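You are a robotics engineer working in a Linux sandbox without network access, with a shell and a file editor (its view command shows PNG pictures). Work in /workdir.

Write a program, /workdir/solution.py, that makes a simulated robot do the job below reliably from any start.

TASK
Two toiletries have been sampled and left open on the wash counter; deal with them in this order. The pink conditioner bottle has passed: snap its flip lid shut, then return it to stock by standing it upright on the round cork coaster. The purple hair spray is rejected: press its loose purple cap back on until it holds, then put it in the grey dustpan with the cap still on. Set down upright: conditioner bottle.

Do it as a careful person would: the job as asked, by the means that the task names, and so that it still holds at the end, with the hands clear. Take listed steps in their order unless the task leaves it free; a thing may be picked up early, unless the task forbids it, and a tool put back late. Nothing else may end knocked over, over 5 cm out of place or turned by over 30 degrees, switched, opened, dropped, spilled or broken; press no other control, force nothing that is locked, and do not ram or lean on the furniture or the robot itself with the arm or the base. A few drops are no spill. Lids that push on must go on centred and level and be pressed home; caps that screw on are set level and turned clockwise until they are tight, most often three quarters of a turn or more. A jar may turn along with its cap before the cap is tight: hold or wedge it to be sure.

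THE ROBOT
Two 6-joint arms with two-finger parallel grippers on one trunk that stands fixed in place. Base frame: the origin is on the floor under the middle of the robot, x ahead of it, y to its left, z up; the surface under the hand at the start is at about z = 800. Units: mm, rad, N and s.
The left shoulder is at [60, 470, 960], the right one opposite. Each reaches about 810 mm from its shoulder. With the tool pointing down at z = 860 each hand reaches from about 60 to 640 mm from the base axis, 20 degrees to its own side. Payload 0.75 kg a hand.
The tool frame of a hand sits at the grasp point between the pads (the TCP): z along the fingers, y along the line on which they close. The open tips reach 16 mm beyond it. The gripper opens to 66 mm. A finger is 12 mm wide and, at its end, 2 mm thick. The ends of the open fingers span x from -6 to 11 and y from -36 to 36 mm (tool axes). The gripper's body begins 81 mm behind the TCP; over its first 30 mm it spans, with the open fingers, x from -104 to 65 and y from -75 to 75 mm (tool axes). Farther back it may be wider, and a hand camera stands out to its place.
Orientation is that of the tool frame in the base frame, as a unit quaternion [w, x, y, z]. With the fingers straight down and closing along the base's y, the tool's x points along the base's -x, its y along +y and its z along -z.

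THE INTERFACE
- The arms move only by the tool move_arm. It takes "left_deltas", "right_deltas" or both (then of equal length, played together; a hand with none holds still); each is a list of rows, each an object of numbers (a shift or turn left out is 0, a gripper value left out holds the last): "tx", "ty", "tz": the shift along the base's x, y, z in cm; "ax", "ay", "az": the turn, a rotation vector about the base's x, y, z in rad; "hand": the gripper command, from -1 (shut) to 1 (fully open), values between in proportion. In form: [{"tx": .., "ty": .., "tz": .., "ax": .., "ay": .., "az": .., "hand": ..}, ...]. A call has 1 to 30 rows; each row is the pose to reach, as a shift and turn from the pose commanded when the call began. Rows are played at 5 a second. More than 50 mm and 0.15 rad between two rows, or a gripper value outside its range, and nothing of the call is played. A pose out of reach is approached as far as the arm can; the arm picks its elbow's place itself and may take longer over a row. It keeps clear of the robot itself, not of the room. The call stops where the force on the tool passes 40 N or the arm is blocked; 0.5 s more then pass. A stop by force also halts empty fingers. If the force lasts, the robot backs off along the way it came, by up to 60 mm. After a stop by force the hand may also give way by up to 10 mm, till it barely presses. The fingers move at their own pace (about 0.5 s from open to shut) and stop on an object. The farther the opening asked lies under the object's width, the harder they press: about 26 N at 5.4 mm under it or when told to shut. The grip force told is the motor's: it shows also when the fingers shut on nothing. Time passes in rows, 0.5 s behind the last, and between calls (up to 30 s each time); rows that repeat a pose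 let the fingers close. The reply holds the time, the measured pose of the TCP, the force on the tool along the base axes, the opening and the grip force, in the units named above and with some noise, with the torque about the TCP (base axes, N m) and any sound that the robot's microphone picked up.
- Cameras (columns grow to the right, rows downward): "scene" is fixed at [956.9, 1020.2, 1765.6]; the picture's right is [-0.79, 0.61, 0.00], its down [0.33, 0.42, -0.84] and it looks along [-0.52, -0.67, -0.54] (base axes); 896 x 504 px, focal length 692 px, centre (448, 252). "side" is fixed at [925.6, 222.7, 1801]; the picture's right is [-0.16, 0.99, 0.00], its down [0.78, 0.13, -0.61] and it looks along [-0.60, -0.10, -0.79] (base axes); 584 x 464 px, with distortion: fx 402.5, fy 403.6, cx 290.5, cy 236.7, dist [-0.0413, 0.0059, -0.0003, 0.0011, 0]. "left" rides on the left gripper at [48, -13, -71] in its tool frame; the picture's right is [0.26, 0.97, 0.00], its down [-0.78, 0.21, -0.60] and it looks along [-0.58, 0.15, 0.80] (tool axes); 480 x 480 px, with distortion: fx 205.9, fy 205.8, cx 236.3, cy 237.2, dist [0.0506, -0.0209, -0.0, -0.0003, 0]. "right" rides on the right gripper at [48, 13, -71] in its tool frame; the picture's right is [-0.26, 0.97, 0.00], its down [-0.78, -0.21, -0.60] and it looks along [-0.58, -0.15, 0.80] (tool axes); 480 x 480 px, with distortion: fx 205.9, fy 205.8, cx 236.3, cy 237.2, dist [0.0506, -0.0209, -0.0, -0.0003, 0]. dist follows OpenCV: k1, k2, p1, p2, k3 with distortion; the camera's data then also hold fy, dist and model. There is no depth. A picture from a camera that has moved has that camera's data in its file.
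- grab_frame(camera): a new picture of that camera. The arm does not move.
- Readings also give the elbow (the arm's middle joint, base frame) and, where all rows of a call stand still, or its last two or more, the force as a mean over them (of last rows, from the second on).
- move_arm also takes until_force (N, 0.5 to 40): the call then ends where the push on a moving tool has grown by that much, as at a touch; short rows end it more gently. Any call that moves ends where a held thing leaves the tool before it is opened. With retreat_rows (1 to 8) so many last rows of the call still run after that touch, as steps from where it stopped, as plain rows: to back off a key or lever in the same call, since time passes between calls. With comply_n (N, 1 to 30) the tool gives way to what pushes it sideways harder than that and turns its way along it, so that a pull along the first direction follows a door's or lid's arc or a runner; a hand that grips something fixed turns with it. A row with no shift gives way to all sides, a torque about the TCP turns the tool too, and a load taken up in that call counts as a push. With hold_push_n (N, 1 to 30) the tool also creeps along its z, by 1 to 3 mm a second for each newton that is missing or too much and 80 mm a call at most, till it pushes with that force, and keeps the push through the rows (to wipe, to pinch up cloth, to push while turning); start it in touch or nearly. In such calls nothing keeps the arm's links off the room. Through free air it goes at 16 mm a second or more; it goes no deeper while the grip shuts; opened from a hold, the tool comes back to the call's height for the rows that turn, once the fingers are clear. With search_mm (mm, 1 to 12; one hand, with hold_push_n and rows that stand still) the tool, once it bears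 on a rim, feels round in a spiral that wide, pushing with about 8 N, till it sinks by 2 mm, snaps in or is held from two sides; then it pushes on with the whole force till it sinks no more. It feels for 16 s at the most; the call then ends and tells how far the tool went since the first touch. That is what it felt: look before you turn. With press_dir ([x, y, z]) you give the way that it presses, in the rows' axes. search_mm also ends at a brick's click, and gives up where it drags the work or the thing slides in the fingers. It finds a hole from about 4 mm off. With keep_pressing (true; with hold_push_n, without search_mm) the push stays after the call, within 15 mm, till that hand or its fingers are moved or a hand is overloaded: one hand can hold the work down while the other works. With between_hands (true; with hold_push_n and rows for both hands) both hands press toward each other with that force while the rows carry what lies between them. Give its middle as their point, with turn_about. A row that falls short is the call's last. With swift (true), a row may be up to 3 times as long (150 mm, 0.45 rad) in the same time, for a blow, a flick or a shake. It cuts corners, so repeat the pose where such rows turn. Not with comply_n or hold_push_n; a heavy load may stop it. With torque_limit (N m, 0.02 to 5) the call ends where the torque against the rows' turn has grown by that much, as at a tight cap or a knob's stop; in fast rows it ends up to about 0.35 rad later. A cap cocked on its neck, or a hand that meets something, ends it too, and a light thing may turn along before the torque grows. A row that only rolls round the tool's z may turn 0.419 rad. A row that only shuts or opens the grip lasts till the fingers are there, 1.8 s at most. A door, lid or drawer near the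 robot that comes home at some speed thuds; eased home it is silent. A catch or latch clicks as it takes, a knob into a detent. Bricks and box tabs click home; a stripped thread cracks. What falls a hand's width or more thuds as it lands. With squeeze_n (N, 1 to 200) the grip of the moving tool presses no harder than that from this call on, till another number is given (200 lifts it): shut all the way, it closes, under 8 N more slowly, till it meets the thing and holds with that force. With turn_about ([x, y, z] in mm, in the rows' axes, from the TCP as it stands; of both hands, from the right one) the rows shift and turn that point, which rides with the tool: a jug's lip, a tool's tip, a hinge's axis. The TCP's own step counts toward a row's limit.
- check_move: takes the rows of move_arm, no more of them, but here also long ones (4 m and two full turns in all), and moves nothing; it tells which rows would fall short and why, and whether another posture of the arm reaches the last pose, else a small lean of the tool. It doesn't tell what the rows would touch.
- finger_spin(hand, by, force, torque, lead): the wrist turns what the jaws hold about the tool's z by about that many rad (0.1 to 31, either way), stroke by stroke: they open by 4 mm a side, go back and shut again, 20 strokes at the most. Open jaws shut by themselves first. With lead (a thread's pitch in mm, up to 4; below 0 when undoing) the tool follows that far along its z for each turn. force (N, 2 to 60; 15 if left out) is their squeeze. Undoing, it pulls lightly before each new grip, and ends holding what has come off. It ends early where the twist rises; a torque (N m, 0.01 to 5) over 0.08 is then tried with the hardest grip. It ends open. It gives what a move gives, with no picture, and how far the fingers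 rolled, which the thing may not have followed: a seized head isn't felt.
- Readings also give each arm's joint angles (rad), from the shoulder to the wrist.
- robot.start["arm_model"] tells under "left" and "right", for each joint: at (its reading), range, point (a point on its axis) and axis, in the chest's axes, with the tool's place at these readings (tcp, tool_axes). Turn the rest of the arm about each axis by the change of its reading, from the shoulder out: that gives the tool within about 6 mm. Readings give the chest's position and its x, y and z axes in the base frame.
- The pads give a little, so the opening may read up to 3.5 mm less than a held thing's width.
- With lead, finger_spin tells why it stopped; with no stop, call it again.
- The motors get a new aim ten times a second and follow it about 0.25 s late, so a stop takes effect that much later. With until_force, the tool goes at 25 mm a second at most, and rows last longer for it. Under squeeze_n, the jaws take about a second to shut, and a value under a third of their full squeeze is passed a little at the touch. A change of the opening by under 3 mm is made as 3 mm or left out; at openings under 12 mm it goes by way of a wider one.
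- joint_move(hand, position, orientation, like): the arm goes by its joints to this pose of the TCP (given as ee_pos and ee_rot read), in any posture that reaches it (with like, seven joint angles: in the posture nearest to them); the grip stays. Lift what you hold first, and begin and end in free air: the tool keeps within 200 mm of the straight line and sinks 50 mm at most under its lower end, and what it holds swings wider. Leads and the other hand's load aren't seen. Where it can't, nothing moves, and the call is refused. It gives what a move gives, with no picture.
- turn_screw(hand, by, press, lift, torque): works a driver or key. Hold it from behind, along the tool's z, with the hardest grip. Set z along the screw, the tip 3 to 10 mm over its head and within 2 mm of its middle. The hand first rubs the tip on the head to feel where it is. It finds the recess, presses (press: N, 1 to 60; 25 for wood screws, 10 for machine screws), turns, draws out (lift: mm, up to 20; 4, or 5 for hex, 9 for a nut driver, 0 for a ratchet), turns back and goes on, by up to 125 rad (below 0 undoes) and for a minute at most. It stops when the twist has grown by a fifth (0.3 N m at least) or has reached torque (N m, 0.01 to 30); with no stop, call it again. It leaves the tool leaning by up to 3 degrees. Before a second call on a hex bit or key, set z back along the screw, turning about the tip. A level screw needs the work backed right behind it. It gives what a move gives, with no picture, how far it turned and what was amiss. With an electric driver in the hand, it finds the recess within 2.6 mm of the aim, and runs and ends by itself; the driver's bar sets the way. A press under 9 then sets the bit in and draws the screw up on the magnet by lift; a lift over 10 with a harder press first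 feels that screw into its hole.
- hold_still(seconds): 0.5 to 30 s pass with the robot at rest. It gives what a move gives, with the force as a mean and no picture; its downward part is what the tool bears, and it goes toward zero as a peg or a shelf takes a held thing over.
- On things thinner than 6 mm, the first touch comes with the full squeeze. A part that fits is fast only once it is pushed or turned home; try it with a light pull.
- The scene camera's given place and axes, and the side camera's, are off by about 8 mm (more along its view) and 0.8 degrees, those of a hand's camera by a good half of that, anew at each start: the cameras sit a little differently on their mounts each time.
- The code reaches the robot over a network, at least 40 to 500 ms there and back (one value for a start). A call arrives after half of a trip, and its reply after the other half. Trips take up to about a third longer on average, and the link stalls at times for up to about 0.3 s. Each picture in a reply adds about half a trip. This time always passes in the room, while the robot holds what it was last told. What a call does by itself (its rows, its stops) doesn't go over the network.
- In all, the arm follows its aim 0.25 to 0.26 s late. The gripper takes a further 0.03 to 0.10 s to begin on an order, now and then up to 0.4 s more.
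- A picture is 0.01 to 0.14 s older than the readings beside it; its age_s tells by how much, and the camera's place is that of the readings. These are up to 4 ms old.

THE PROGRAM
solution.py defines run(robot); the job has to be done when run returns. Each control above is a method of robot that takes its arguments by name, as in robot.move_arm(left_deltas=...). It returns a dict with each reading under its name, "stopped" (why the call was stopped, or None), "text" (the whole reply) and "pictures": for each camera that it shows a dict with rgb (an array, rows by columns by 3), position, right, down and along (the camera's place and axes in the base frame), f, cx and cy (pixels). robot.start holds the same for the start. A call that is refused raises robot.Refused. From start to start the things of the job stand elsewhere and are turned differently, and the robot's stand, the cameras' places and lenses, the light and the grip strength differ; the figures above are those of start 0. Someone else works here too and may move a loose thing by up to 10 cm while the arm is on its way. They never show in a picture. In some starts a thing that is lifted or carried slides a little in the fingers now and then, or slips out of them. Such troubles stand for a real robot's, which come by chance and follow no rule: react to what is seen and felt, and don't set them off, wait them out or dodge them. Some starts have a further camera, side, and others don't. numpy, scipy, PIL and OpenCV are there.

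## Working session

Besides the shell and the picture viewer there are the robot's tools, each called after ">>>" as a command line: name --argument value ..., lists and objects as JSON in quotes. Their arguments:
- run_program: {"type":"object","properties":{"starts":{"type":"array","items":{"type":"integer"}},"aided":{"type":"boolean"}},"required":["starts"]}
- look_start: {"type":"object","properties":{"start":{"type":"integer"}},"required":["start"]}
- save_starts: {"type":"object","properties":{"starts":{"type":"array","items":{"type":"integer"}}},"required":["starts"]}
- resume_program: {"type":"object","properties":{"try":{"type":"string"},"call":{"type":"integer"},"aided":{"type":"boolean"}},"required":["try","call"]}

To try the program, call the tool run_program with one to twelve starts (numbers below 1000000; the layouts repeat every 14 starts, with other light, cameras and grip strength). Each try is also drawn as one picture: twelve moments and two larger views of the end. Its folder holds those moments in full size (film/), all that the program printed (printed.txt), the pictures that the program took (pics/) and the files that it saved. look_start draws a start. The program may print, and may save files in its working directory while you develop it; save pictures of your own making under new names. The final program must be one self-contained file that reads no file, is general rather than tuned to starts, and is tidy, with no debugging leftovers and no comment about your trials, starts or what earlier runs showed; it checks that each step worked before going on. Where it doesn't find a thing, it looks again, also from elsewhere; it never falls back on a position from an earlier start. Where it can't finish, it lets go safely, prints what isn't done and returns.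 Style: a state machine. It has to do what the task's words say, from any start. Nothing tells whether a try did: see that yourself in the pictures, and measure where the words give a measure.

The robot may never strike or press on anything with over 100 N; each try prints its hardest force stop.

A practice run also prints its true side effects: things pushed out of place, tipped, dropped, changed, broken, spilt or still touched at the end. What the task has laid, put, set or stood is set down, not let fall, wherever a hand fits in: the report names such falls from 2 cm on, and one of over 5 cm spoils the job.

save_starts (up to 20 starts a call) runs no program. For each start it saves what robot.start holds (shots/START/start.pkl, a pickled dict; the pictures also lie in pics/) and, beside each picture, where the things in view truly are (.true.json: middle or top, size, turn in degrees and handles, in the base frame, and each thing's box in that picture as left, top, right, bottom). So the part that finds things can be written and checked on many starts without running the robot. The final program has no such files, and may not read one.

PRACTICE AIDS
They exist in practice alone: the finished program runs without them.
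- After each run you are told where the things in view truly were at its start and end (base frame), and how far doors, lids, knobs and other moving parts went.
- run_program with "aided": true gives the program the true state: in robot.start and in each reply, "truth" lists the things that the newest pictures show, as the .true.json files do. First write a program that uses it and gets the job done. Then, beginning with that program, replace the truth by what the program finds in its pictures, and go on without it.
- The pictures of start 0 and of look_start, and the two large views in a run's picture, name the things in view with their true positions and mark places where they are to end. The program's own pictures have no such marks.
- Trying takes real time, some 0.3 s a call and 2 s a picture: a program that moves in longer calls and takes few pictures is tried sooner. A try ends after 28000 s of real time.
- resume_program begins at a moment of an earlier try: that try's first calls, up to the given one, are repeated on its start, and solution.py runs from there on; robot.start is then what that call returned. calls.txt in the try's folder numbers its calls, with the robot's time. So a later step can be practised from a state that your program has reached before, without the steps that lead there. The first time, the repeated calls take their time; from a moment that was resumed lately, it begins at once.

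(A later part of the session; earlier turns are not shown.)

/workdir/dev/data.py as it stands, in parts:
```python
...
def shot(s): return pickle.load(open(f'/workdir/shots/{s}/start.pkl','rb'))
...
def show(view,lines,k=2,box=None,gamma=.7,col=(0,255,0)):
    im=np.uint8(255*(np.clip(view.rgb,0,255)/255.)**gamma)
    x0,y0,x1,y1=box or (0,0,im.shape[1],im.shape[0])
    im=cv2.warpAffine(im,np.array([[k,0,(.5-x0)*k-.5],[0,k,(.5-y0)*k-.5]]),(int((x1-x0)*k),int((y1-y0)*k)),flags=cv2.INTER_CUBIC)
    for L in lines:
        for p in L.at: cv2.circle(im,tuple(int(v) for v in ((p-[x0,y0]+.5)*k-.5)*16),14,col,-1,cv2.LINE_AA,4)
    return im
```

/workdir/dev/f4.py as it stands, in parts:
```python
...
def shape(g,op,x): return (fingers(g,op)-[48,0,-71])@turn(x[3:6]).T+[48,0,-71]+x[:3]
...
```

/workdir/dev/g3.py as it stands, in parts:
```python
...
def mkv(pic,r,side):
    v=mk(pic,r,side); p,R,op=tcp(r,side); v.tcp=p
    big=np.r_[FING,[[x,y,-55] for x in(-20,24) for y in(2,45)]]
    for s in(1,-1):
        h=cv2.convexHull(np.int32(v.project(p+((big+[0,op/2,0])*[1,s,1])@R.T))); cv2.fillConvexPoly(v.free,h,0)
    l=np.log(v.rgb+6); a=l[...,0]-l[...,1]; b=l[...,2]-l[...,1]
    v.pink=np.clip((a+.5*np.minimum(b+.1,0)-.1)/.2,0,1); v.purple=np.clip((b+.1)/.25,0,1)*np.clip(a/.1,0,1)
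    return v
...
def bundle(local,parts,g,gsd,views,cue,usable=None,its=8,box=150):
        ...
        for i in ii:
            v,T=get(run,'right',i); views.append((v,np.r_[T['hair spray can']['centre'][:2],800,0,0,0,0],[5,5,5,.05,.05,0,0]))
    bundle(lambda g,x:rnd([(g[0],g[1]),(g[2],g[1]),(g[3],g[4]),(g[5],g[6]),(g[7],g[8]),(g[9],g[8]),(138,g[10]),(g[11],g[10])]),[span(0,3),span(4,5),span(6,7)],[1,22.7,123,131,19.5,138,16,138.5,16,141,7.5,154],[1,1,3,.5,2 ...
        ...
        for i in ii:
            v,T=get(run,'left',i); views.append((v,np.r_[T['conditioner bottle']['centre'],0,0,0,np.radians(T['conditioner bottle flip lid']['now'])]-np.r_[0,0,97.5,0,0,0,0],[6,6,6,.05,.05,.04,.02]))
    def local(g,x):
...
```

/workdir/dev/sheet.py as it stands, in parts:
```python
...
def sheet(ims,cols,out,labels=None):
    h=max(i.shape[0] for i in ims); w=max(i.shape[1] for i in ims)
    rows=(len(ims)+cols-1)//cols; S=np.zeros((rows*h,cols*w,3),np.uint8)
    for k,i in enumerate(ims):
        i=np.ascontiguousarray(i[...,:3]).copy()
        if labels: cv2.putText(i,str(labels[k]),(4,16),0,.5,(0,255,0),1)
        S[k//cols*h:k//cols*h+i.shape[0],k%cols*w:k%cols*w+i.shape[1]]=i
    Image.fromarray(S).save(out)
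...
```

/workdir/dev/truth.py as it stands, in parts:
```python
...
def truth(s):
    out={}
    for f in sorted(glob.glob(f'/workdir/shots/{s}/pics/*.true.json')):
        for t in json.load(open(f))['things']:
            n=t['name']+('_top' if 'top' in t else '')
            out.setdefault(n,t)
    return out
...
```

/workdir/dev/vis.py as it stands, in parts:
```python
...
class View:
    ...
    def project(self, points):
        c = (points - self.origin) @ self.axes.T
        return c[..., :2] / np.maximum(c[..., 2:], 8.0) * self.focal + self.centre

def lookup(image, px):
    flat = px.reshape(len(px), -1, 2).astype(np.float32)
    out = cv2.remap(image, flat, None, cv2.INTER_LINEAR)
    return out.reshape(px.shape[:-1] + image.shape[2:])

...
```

View /workdir/dev/s1.png

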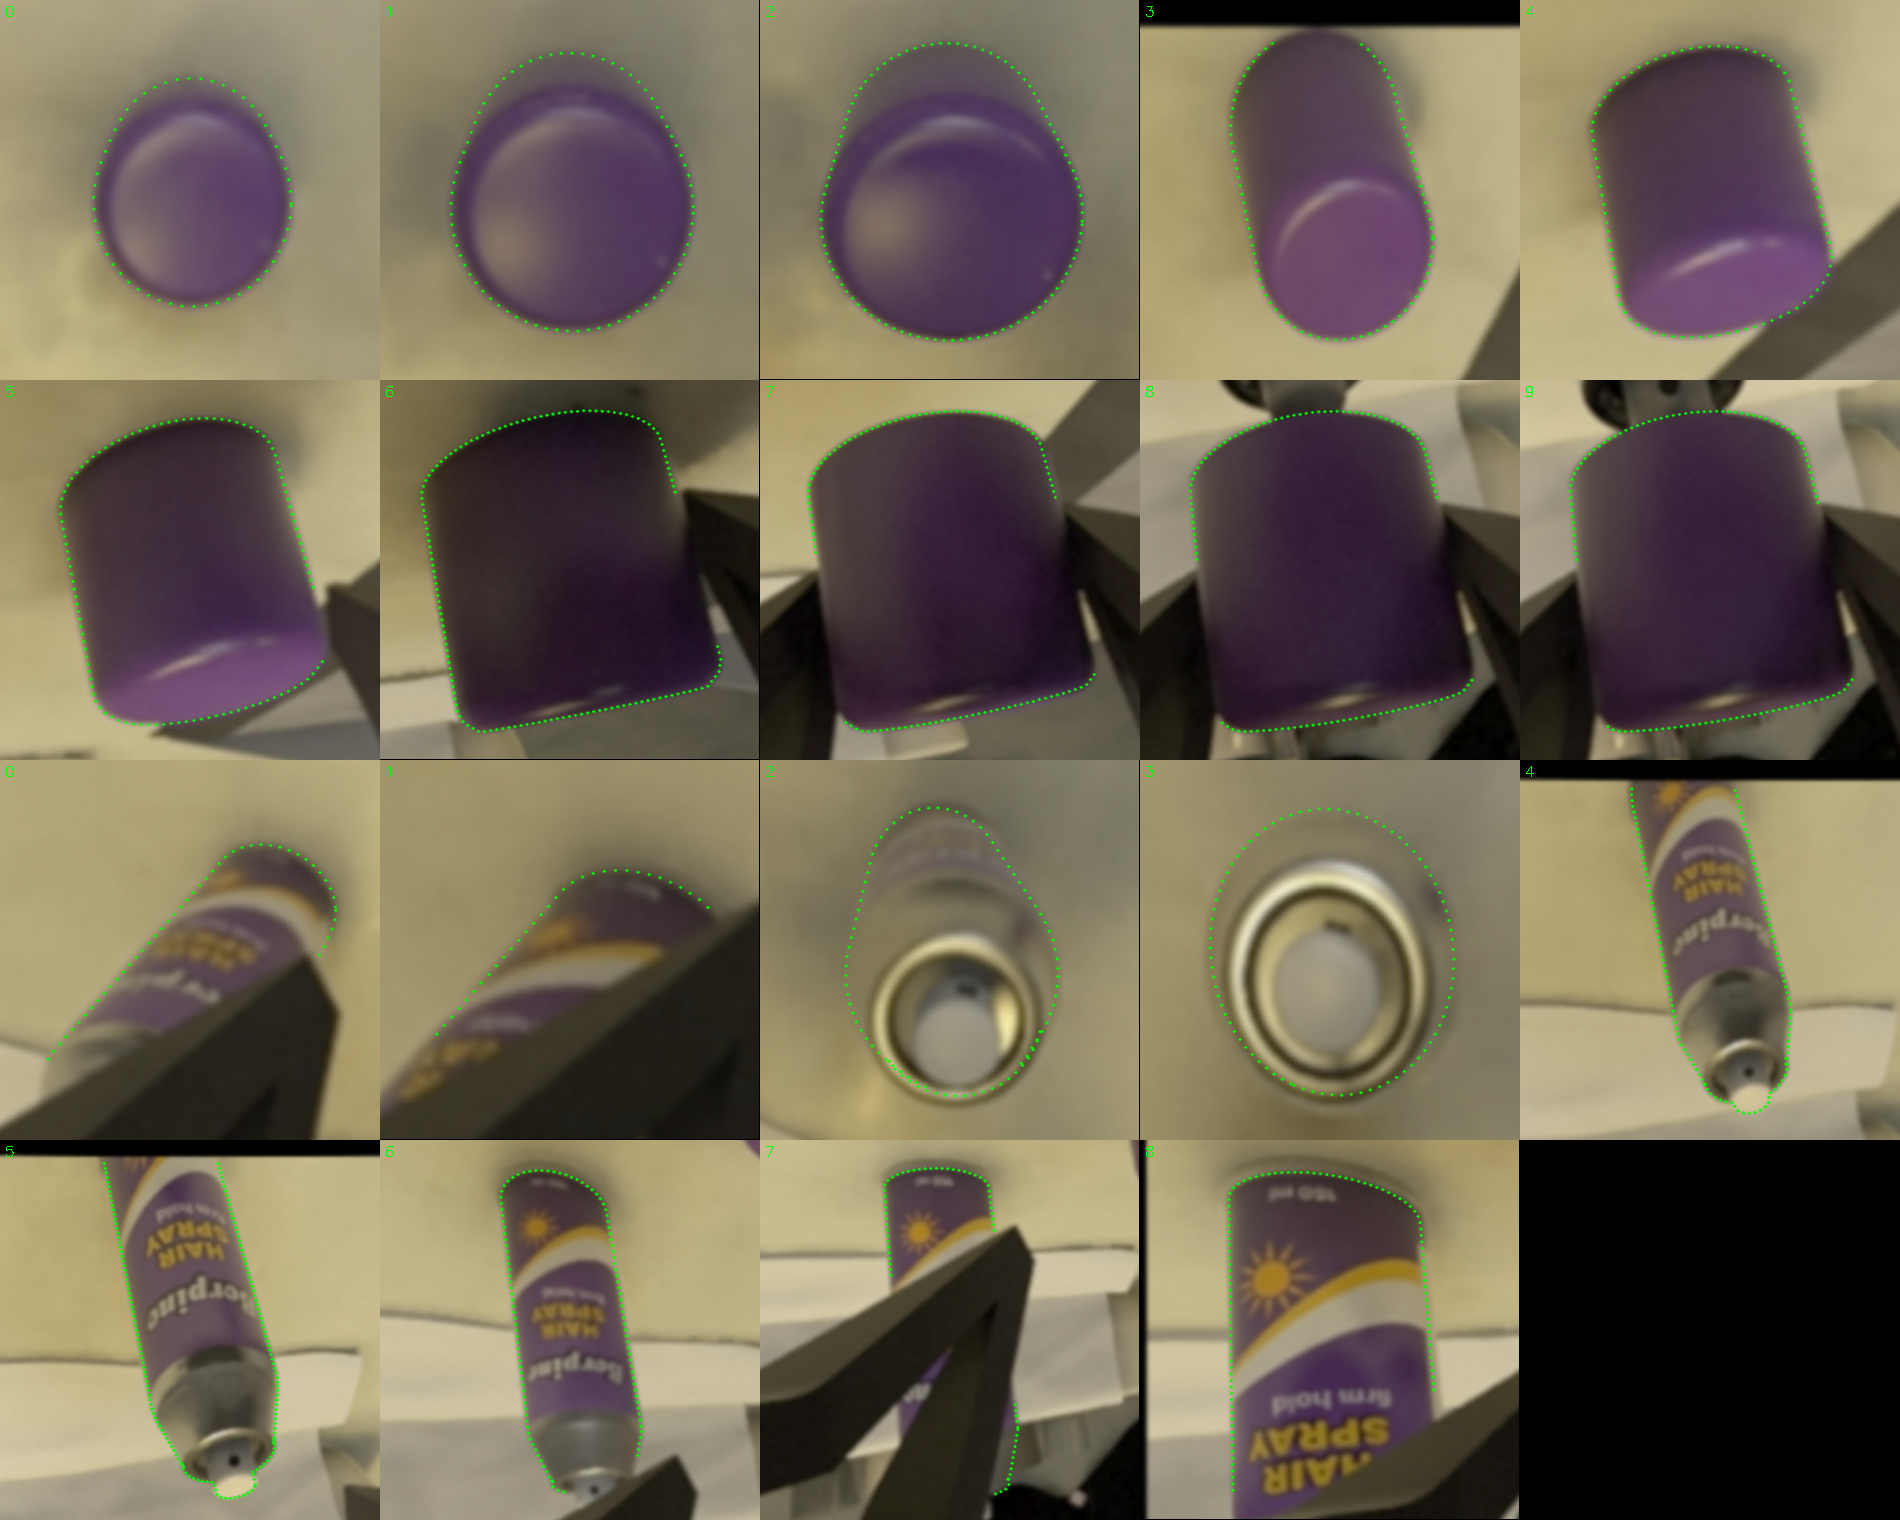

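View /workdir/dev/s.png

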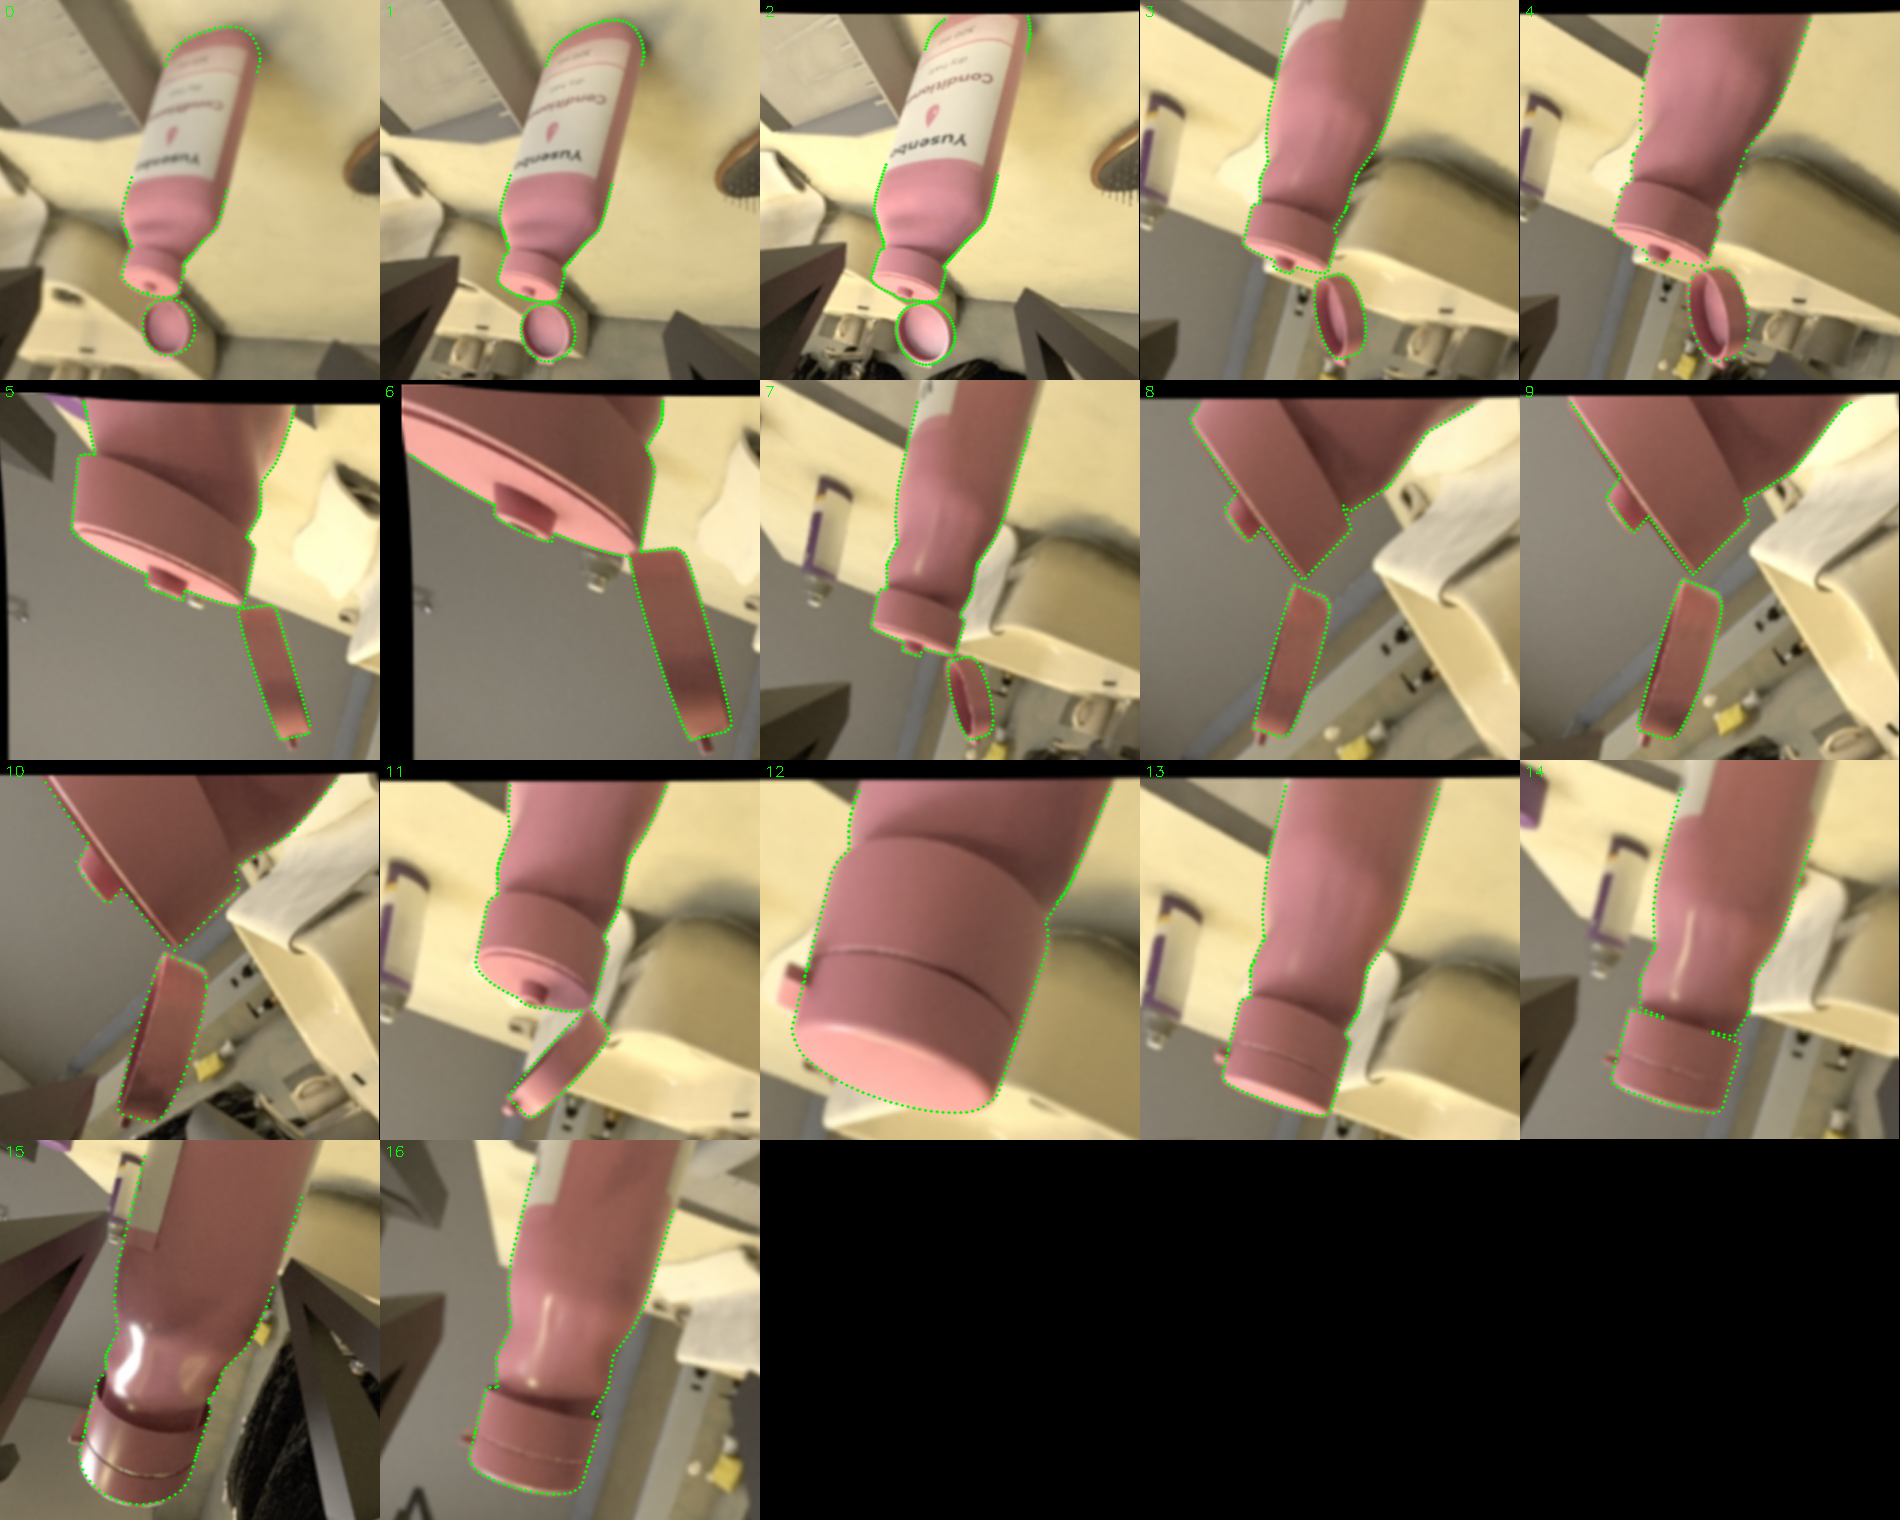

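```bash
cd /workdir; cat > dev/g4.py <<'E'
import sys; sys.path.insert(0,'dev')
from vis import *; from data import *; from sheet import sheet; from truth import truth
ims=[]
for s,c in((2,'scene'),(6,'scene'),(3,'side'),(7,'side'),(8,'side'),(4,'side'),(0,'side'),(6,'side'),(0,'right'),(9,'scene'),(3,'scene'),(10,'side')):
    v=View(shot(s)['pictures'][c]); T=truth(s); o=np.array(T['dustpan_top']['top'])
    q=v.project(o+[0,40,20]); r=230*v.focal[0]/np.dot(o-v.origin,v.axes[2])
    im=show(v,[],240/r,(q[0]-r,q[1]-r,q[0]+r,q[1]+r),.6); ims.append(im)
sheet(ims,4,'dev/s.png')
E
python3 dev/g4.py
```

```text
(no output)
```

View /workdir/dev/s.png

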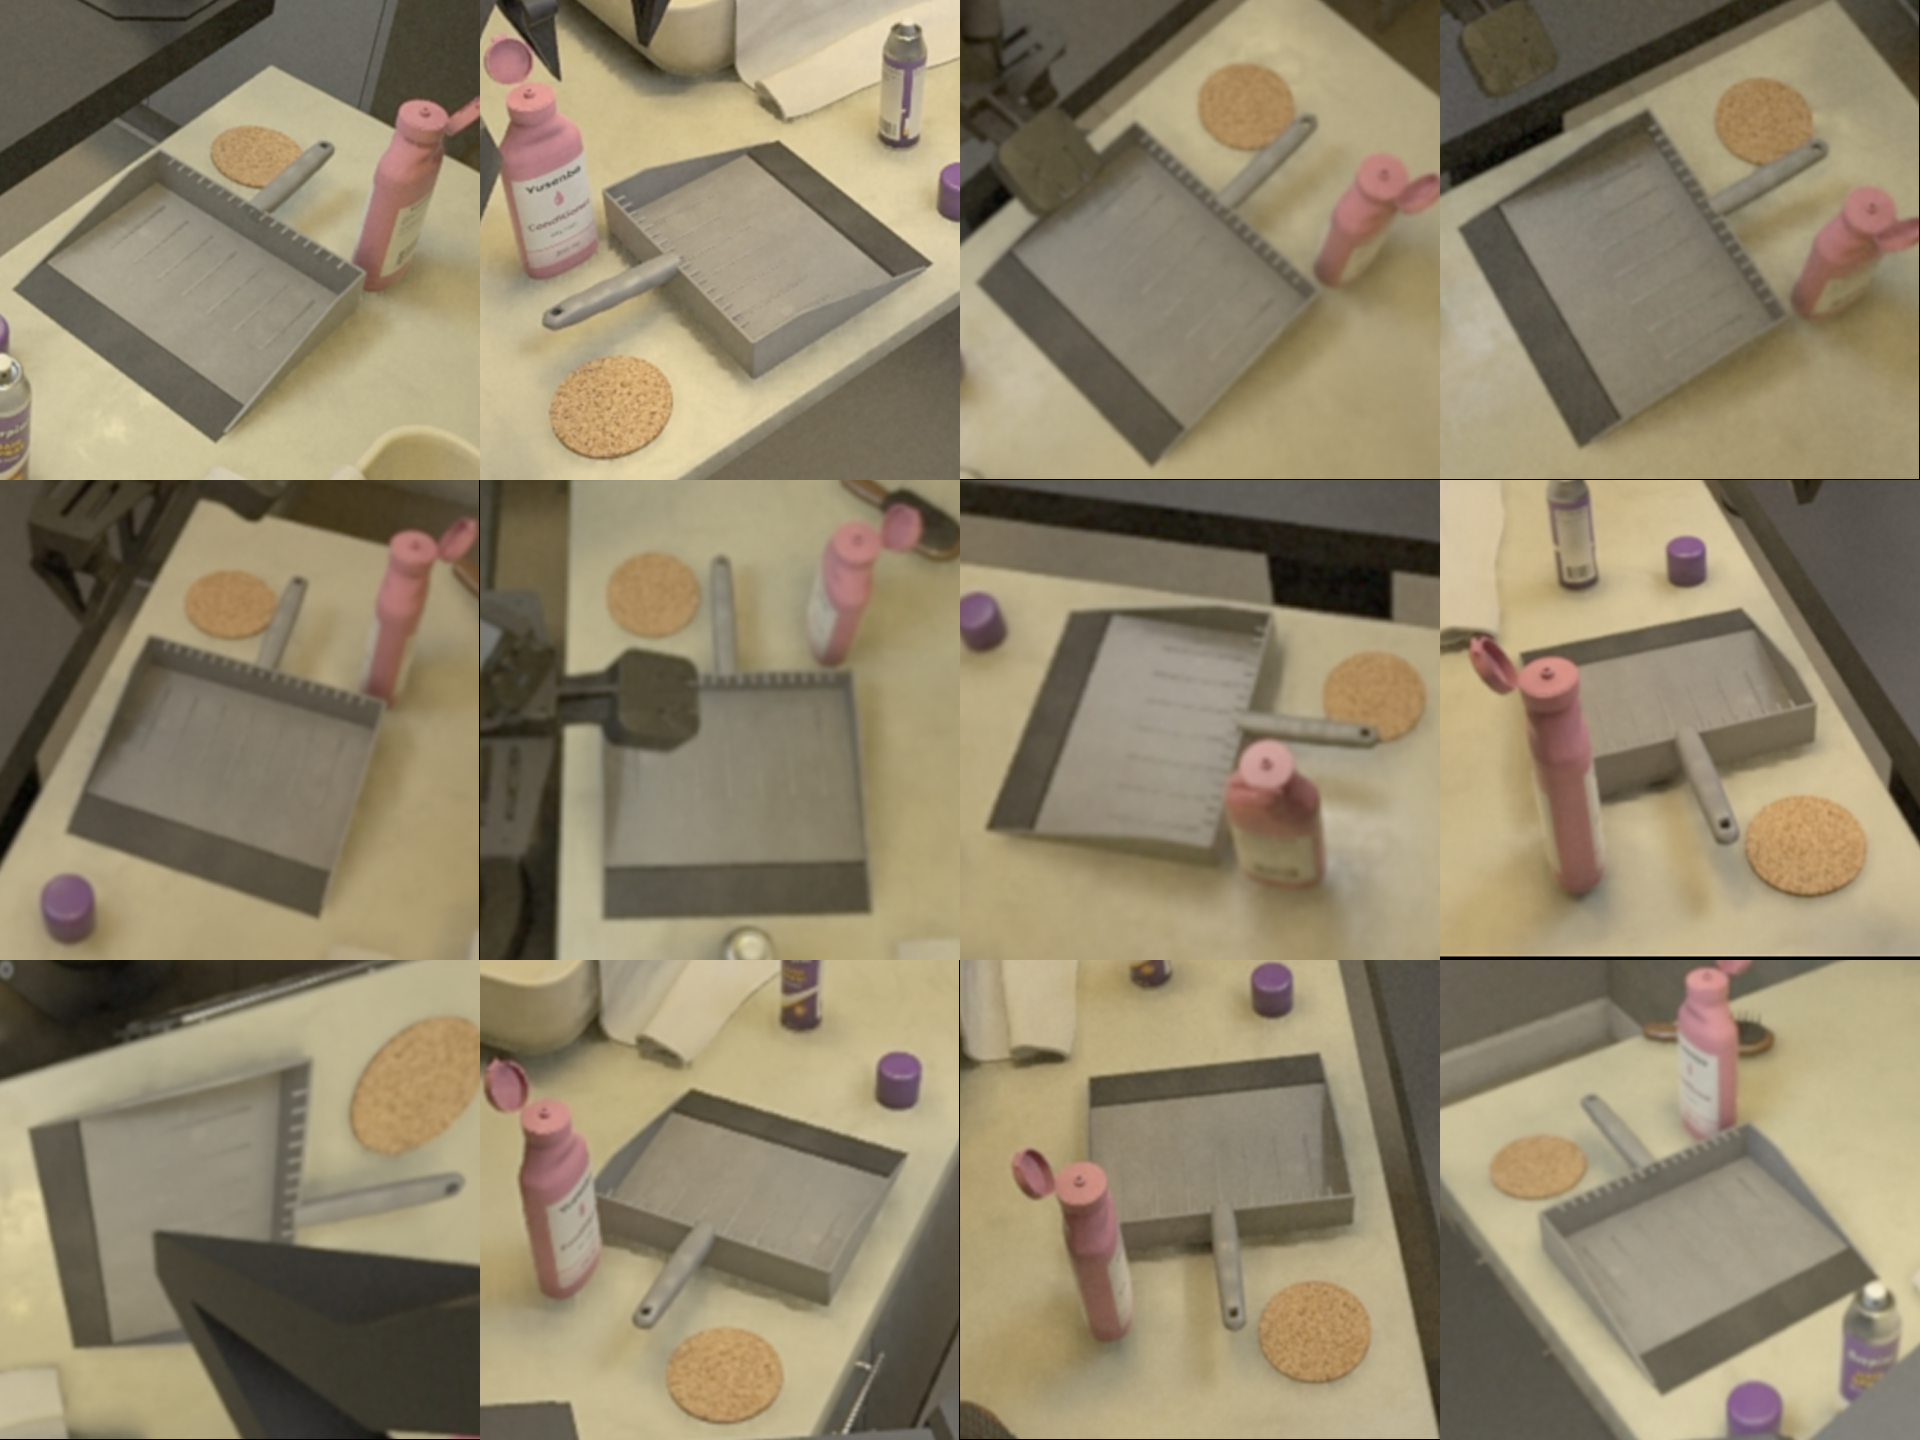

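```bash
cd /workdir; cat > dev/g5.py <<'E'
import sys; sys.path.insert(0,'dev')
from g3 import *; from truth import truth
views=[]
for s,c in((2,'scene'),(6,'scene'),(3,'side'),(7,'side'),(8,'side'),(0,'side'),(6,'side'),(9,'scene'),(3,'scene'),(10,'side'),(11,'scene'),(7,'scene'),(5,'side'),(1,'side'),(9,'side')):
    v=View(shot(s)['pictures'][c]); T=truth(s); o=np.array(T['dustpan_top']['top']); o[2]=800; v.tcp=o
    l=np.log(v.rgb+6); b=l[...,2]-l[...,1]; ref=np.median(b[v.rgb[...,1]>np.percentile(v.rgb[...,1],90)]); v.cue=np.clip((b-ref-.05)/.15,0,1)
    views.append((v,np.r_[o,0,0,np.pi/2,0],[15,15,15,.014,.014,.014,0]))
def local(g,x):
    body=np.array([[a,s*b,z] for a,b,z in((g[0],g[1],0),(g[0],g[1],2),(g[2],g[3],0),(g[2],g[3],g[4]),(g[5],g[3]+(g[1]-g[3])*(g[2]-g[5])/(g[2]-g[0]),g[4])) for s in(1,-1)])
    a=np.linspace(0,2*np.pi,12,endpoint=False)
    h=[np.c_[xx+0*a,r*np.cos(a),z+r*g[12]*np.sin(a)] for xx,z,r in((g[2],g[6],g[7]),(g[8],g[9],g[10]),(g[11],g[9]+1,4))]
    return np.concatenate([body]+h)
bundle(local,[np.arange(10),np.arange(10,46)],[-133.5,122.5,78,106,45,20,35,11,198,54,10,209,.7],[.1,.3,8,5,6,20,8,3,5,5,3,1,.2],views,lambda v:v.cue,its=12)
E
python3 dev/g5.py
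```

```text
g [-133.49  121.93   82.04  118.06   48.48   35.13   44.96    9.61  197.27   52.36    9.89  208.2     0.81]
sd [0.1  0.25 0.63 0.46 1.07 4.41 1.35 0.44 1.79 1.25 0.32 0.82 0.1 ]
0 [-16.41  -0.42 -16.95  -0.75   0.19   0.41   0.  ] [0.66 0.49]
1 [ -2.92  14.34 -11.65  -0.95   0.23   0.41   0.  ] [0.62 0.71]
2 [-9.52 -3.65 -6.66 -0.58  0.22  0.17  0.  ] [0.59 0.44]
3 [-8.93 -2.27 -2.64 -0.43  0.3   0.26  0.  ] [0.57 0.43]
4 [ 4.3  12.38 -1.34  0.22 -0.11 -0.22  0.  ] [0.59 0.47]
5 [-20.54 -15.88 -40.05  -0.24   0.13   0.02   0.  ] [0.67 0.65]
6 [ -0.62 -28.14 -27.57   1.48   1.39   1.01   0.  ] [0.41 0.66]
7 [-11.53  17.01  -1.69  -1.04  -0.26  -0.33   0.  ] [0.65 0.46]
8 [-18.58 -14.79  -3.12  -0.05  -0.51  -0.33   0.  ] [0.49 0.52]
9 [ -5.42   8.37 -10.3    0.22   0.37  -1.23   0.  ] [0.65 0.55]
10 [-12.09   7.17   6.11  -0.72   0.14  -0.13   0.  ] [0.64 0.44]
11 [-5.92  3.92  1.93 -0.76  0.66 -0.21  0.  ] [0.52 0.54]
12 [ -8.21  -4.51 -25.02   0.33   0.69   0.04   0.  ] [0.58 0.6 ]
13 [-22.78  -4.51 -33.51   0.41   0.61  -0.04   0.  ] [0.64 0.67]
14 [ 7.15 -4.31 -3.48 -0.01  0.26  0.35  0.  ] [0.53 0.51]
```

View /workdir/dev/s.png

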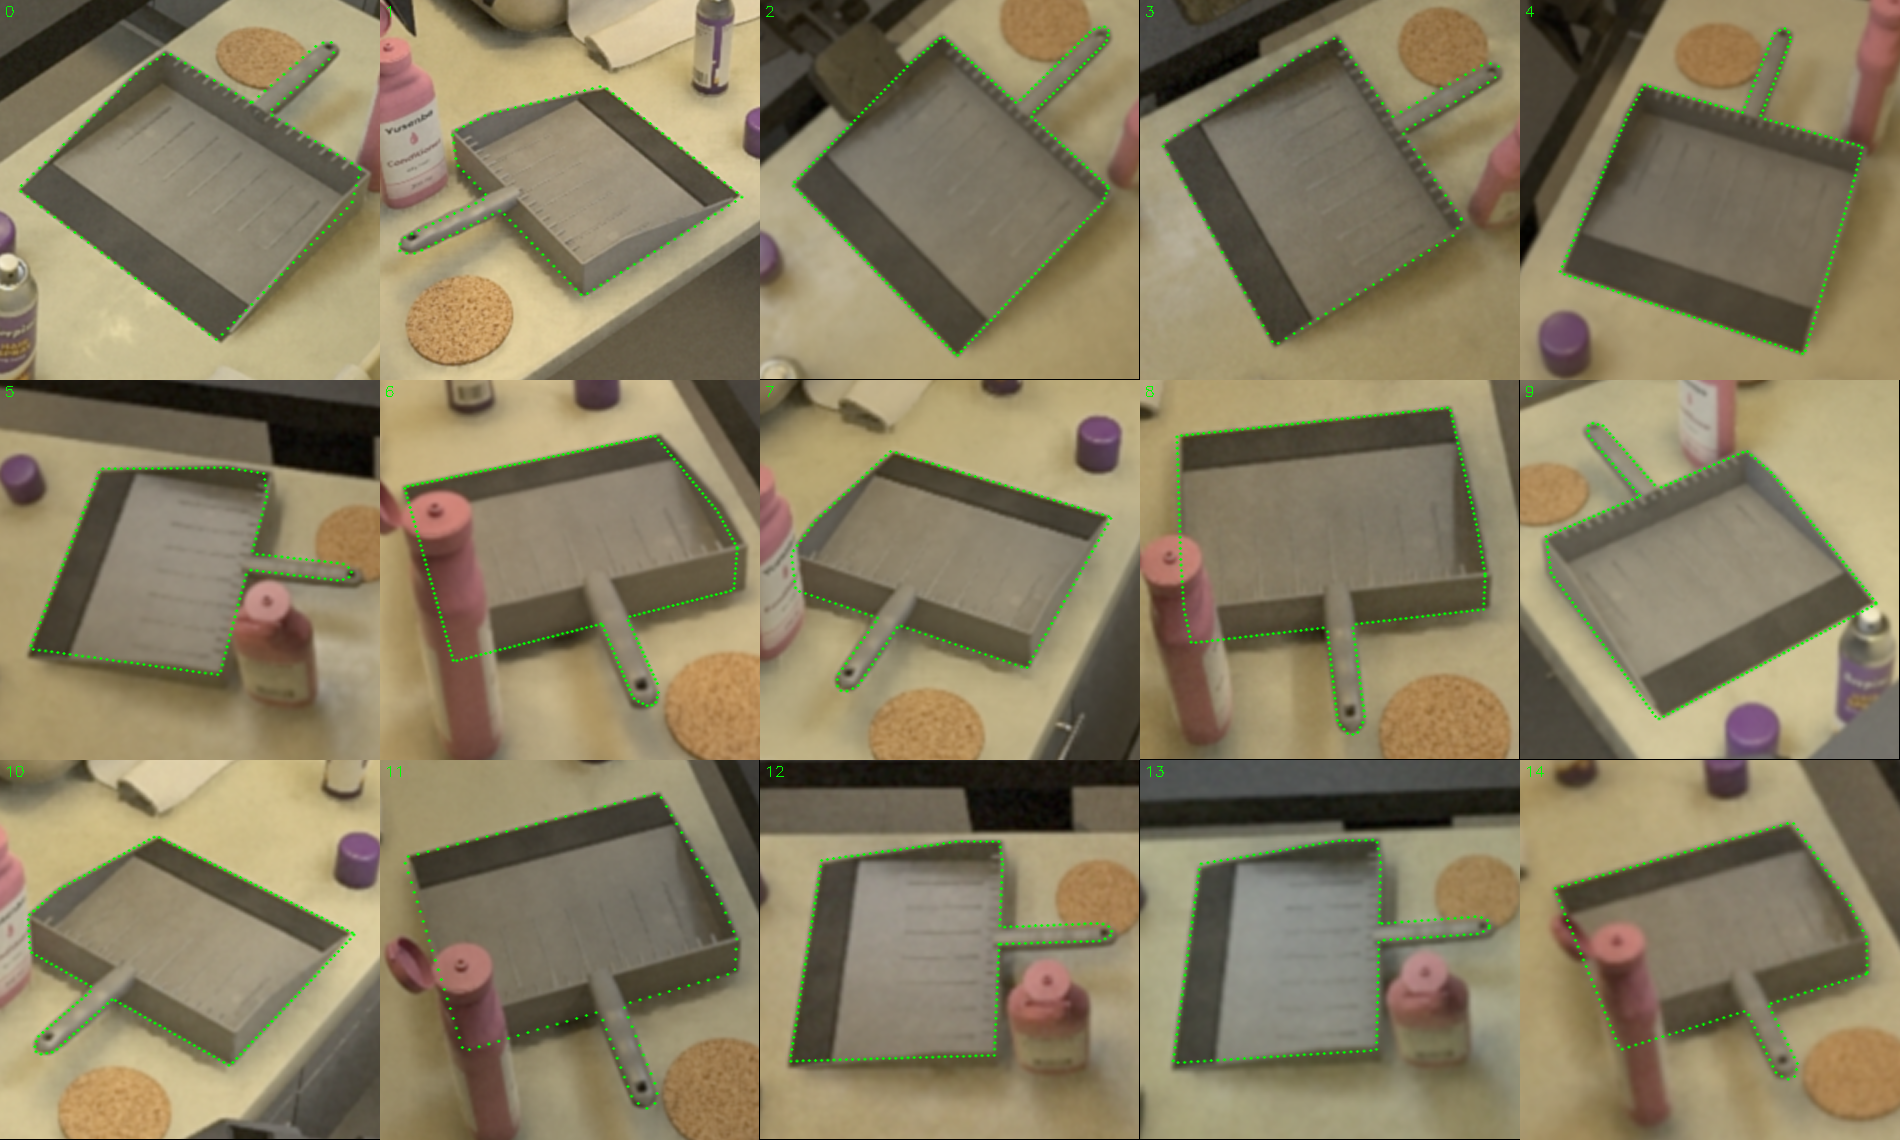

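```bash
cd /workdir; cat > dev/g6.py <<'E'
import sys; sys.path.insert(0,'dev')
from g3 import *; from truth import truth
S={}
def put(n,v,P,off,ref):
    q=v.project(P)+off; ok=lookup(v.free,q)>.99
    if ok.any(): S.setdefault(n,[]).append(lookup(v.f,q)[ok]-ref)
refs=[]
for s in range(60):
    d=shot(s)
    for c in('scene','side','right'):
        if c not in d['pictures']: print('no',c,s); continue
        v=mkv(d['pictures'][c],d,c) if c=='right' else View(d['pictures'][c])
        l=np.log(v.rgb+4); v.f=np.dstack([l[...,0]-l[...,1],l[...,2]-l[...,1],l[...,1]])
        G=np.stack(np.meshgrid(np.arange(280,600,10),np.arange(-450,300,10),[800.]),-1).reshape(-1,3); q=v.project(G); F=lookup(v.f,q)[lookup(v.free,q)>.99]
        ref=np.median(F[F[:,2]>np.percentile(F[:,2],60)],0); refs.append(ref)
        for t in json.load(open(f'shots/{s}/pics/000_{c}.true.json'))['things']:
            if 'box' not in t or 'size' not in t: continue
            ce=np.array(t['centre']); b=np.array(t['box'],float); bc=(b[:2]+b[2:])/2
            if b.min()<3 or b[2]>v.rgb.shape[1]-3 or b[3]>v.rgb.shape[0]-3: continue
            off=bc-v.project(ce); n=t['name']; rng=np.random.default_rng(s); u=rng.uniform(-1,1,(12,3))
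            if n=='lid': put('cap',v,ce+u*[10,10,12],off,ref)
            if n=='coaster':
                put('cork',v,ce+u*[25,25,0],off,ref); put('counter',v,ce+[120,90,0]+u*[90,20,0],off,ref); put('counter',v,ce+[10,-480,0]+u*[30,60,0],off,ref)
                put('pan',v,ce+[70,-190,0]+u*[60,40,0],off,ref); put('lip',v,ce+[70,-300,0]+u*[80,8,0],off,ref);  put('towel',v,ce+[240,-520,5]+u*[15,60,0],off,ref)
            if n=='conditioner bottle': put('pink',v,ce+[0,0,65]+u*[6,6,20],off,ref)
            if n=='hair spray can': put('can',v,ce+[0,0,-15]+u*[10,10,50],off,ref)
refs=np.array(refs); print(np.percentile(refs,[0,5,50,95,100],axis=0))
im=np.full((900,1800,3),255,np.uint8)
cols=dict(cap=(140,0,200),cork=(255,140,0),counter=(200,200,0),pan=(120,120,120),lip=(0,0,0),pink=(255,80,140),can=(0,120,255),towel=(0,200,0))
for n,L in S.items():
    F=np.concatenate(L); print(n,len(F),np.percentile(F,[10,50,90],axis=0).T.ravel())
    for f in F[::2]:
        cv2.circle(im,(int(300+f[0]*600),int(700-f[1]*600)),1,cols[n],-1); cv2.circle(im,(int(1650+f[2]*300),int(700-f[1]*600)),1,cols[n],-1)
for k in range(-3,12): cv2.putText(im,'%.1f'%(k/10),(0,700-60*k),0,.4,(0,0,0)); cv2.putText(im,'%.1f'%(k/10),(300+60*k,890),0,.4,(0,0,0))
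for k in range(-4,2): cv2.putText(im,'%.1f'%(k/2),(1650+150*k,890),0,.4,(0,0,0))
sheet([im],1,'dev/s.png')
E
python3 dev/g6.py
```

```text
[[ 0.03 -0.5   4.78]
 [ 0.07 -0.44  4.85]
 [ 0.11 -0.38  5.03]
 [ 0.16 -0.33  5.2 ]
 [ 0.26 -0.26  5.29]]
pink 1465 [ 0.43  0.5   0.56  0.17  0.28  0.41 -1.6  -1.09 -0.46]
cork 1752 [ 0.21  0.23  0.26 -0.28 -0.23 -0.19 -0.45 -0.32 -0.24]
counter 3265 [-0.02 -0.    0.13 -0.05  0.01  0.26 -0.9  -0.03  0.03]
pan 1654 [-0.04 -0.02  0.02  0.11  0.16  0.22 -0.83 -0.4  -0.32]
lip 1752 [-0.03 -0.    0.03  0.06  0.11  0.17 -1.27 -1.15 -0.98]
towel 1531 [-0.02 -0.01 -0.    0.07  0.11  0.14  0.04  0.1   0.14]
can 2025 [-0.01  0.05  0.26 -0.05  0.14  0.46 -1.32 -0.68 -0.26]
cap 1944 [ 0.1   0.26  0.35  0.28  0.57  0.77 -1.52 -0.93 -0.17]
```

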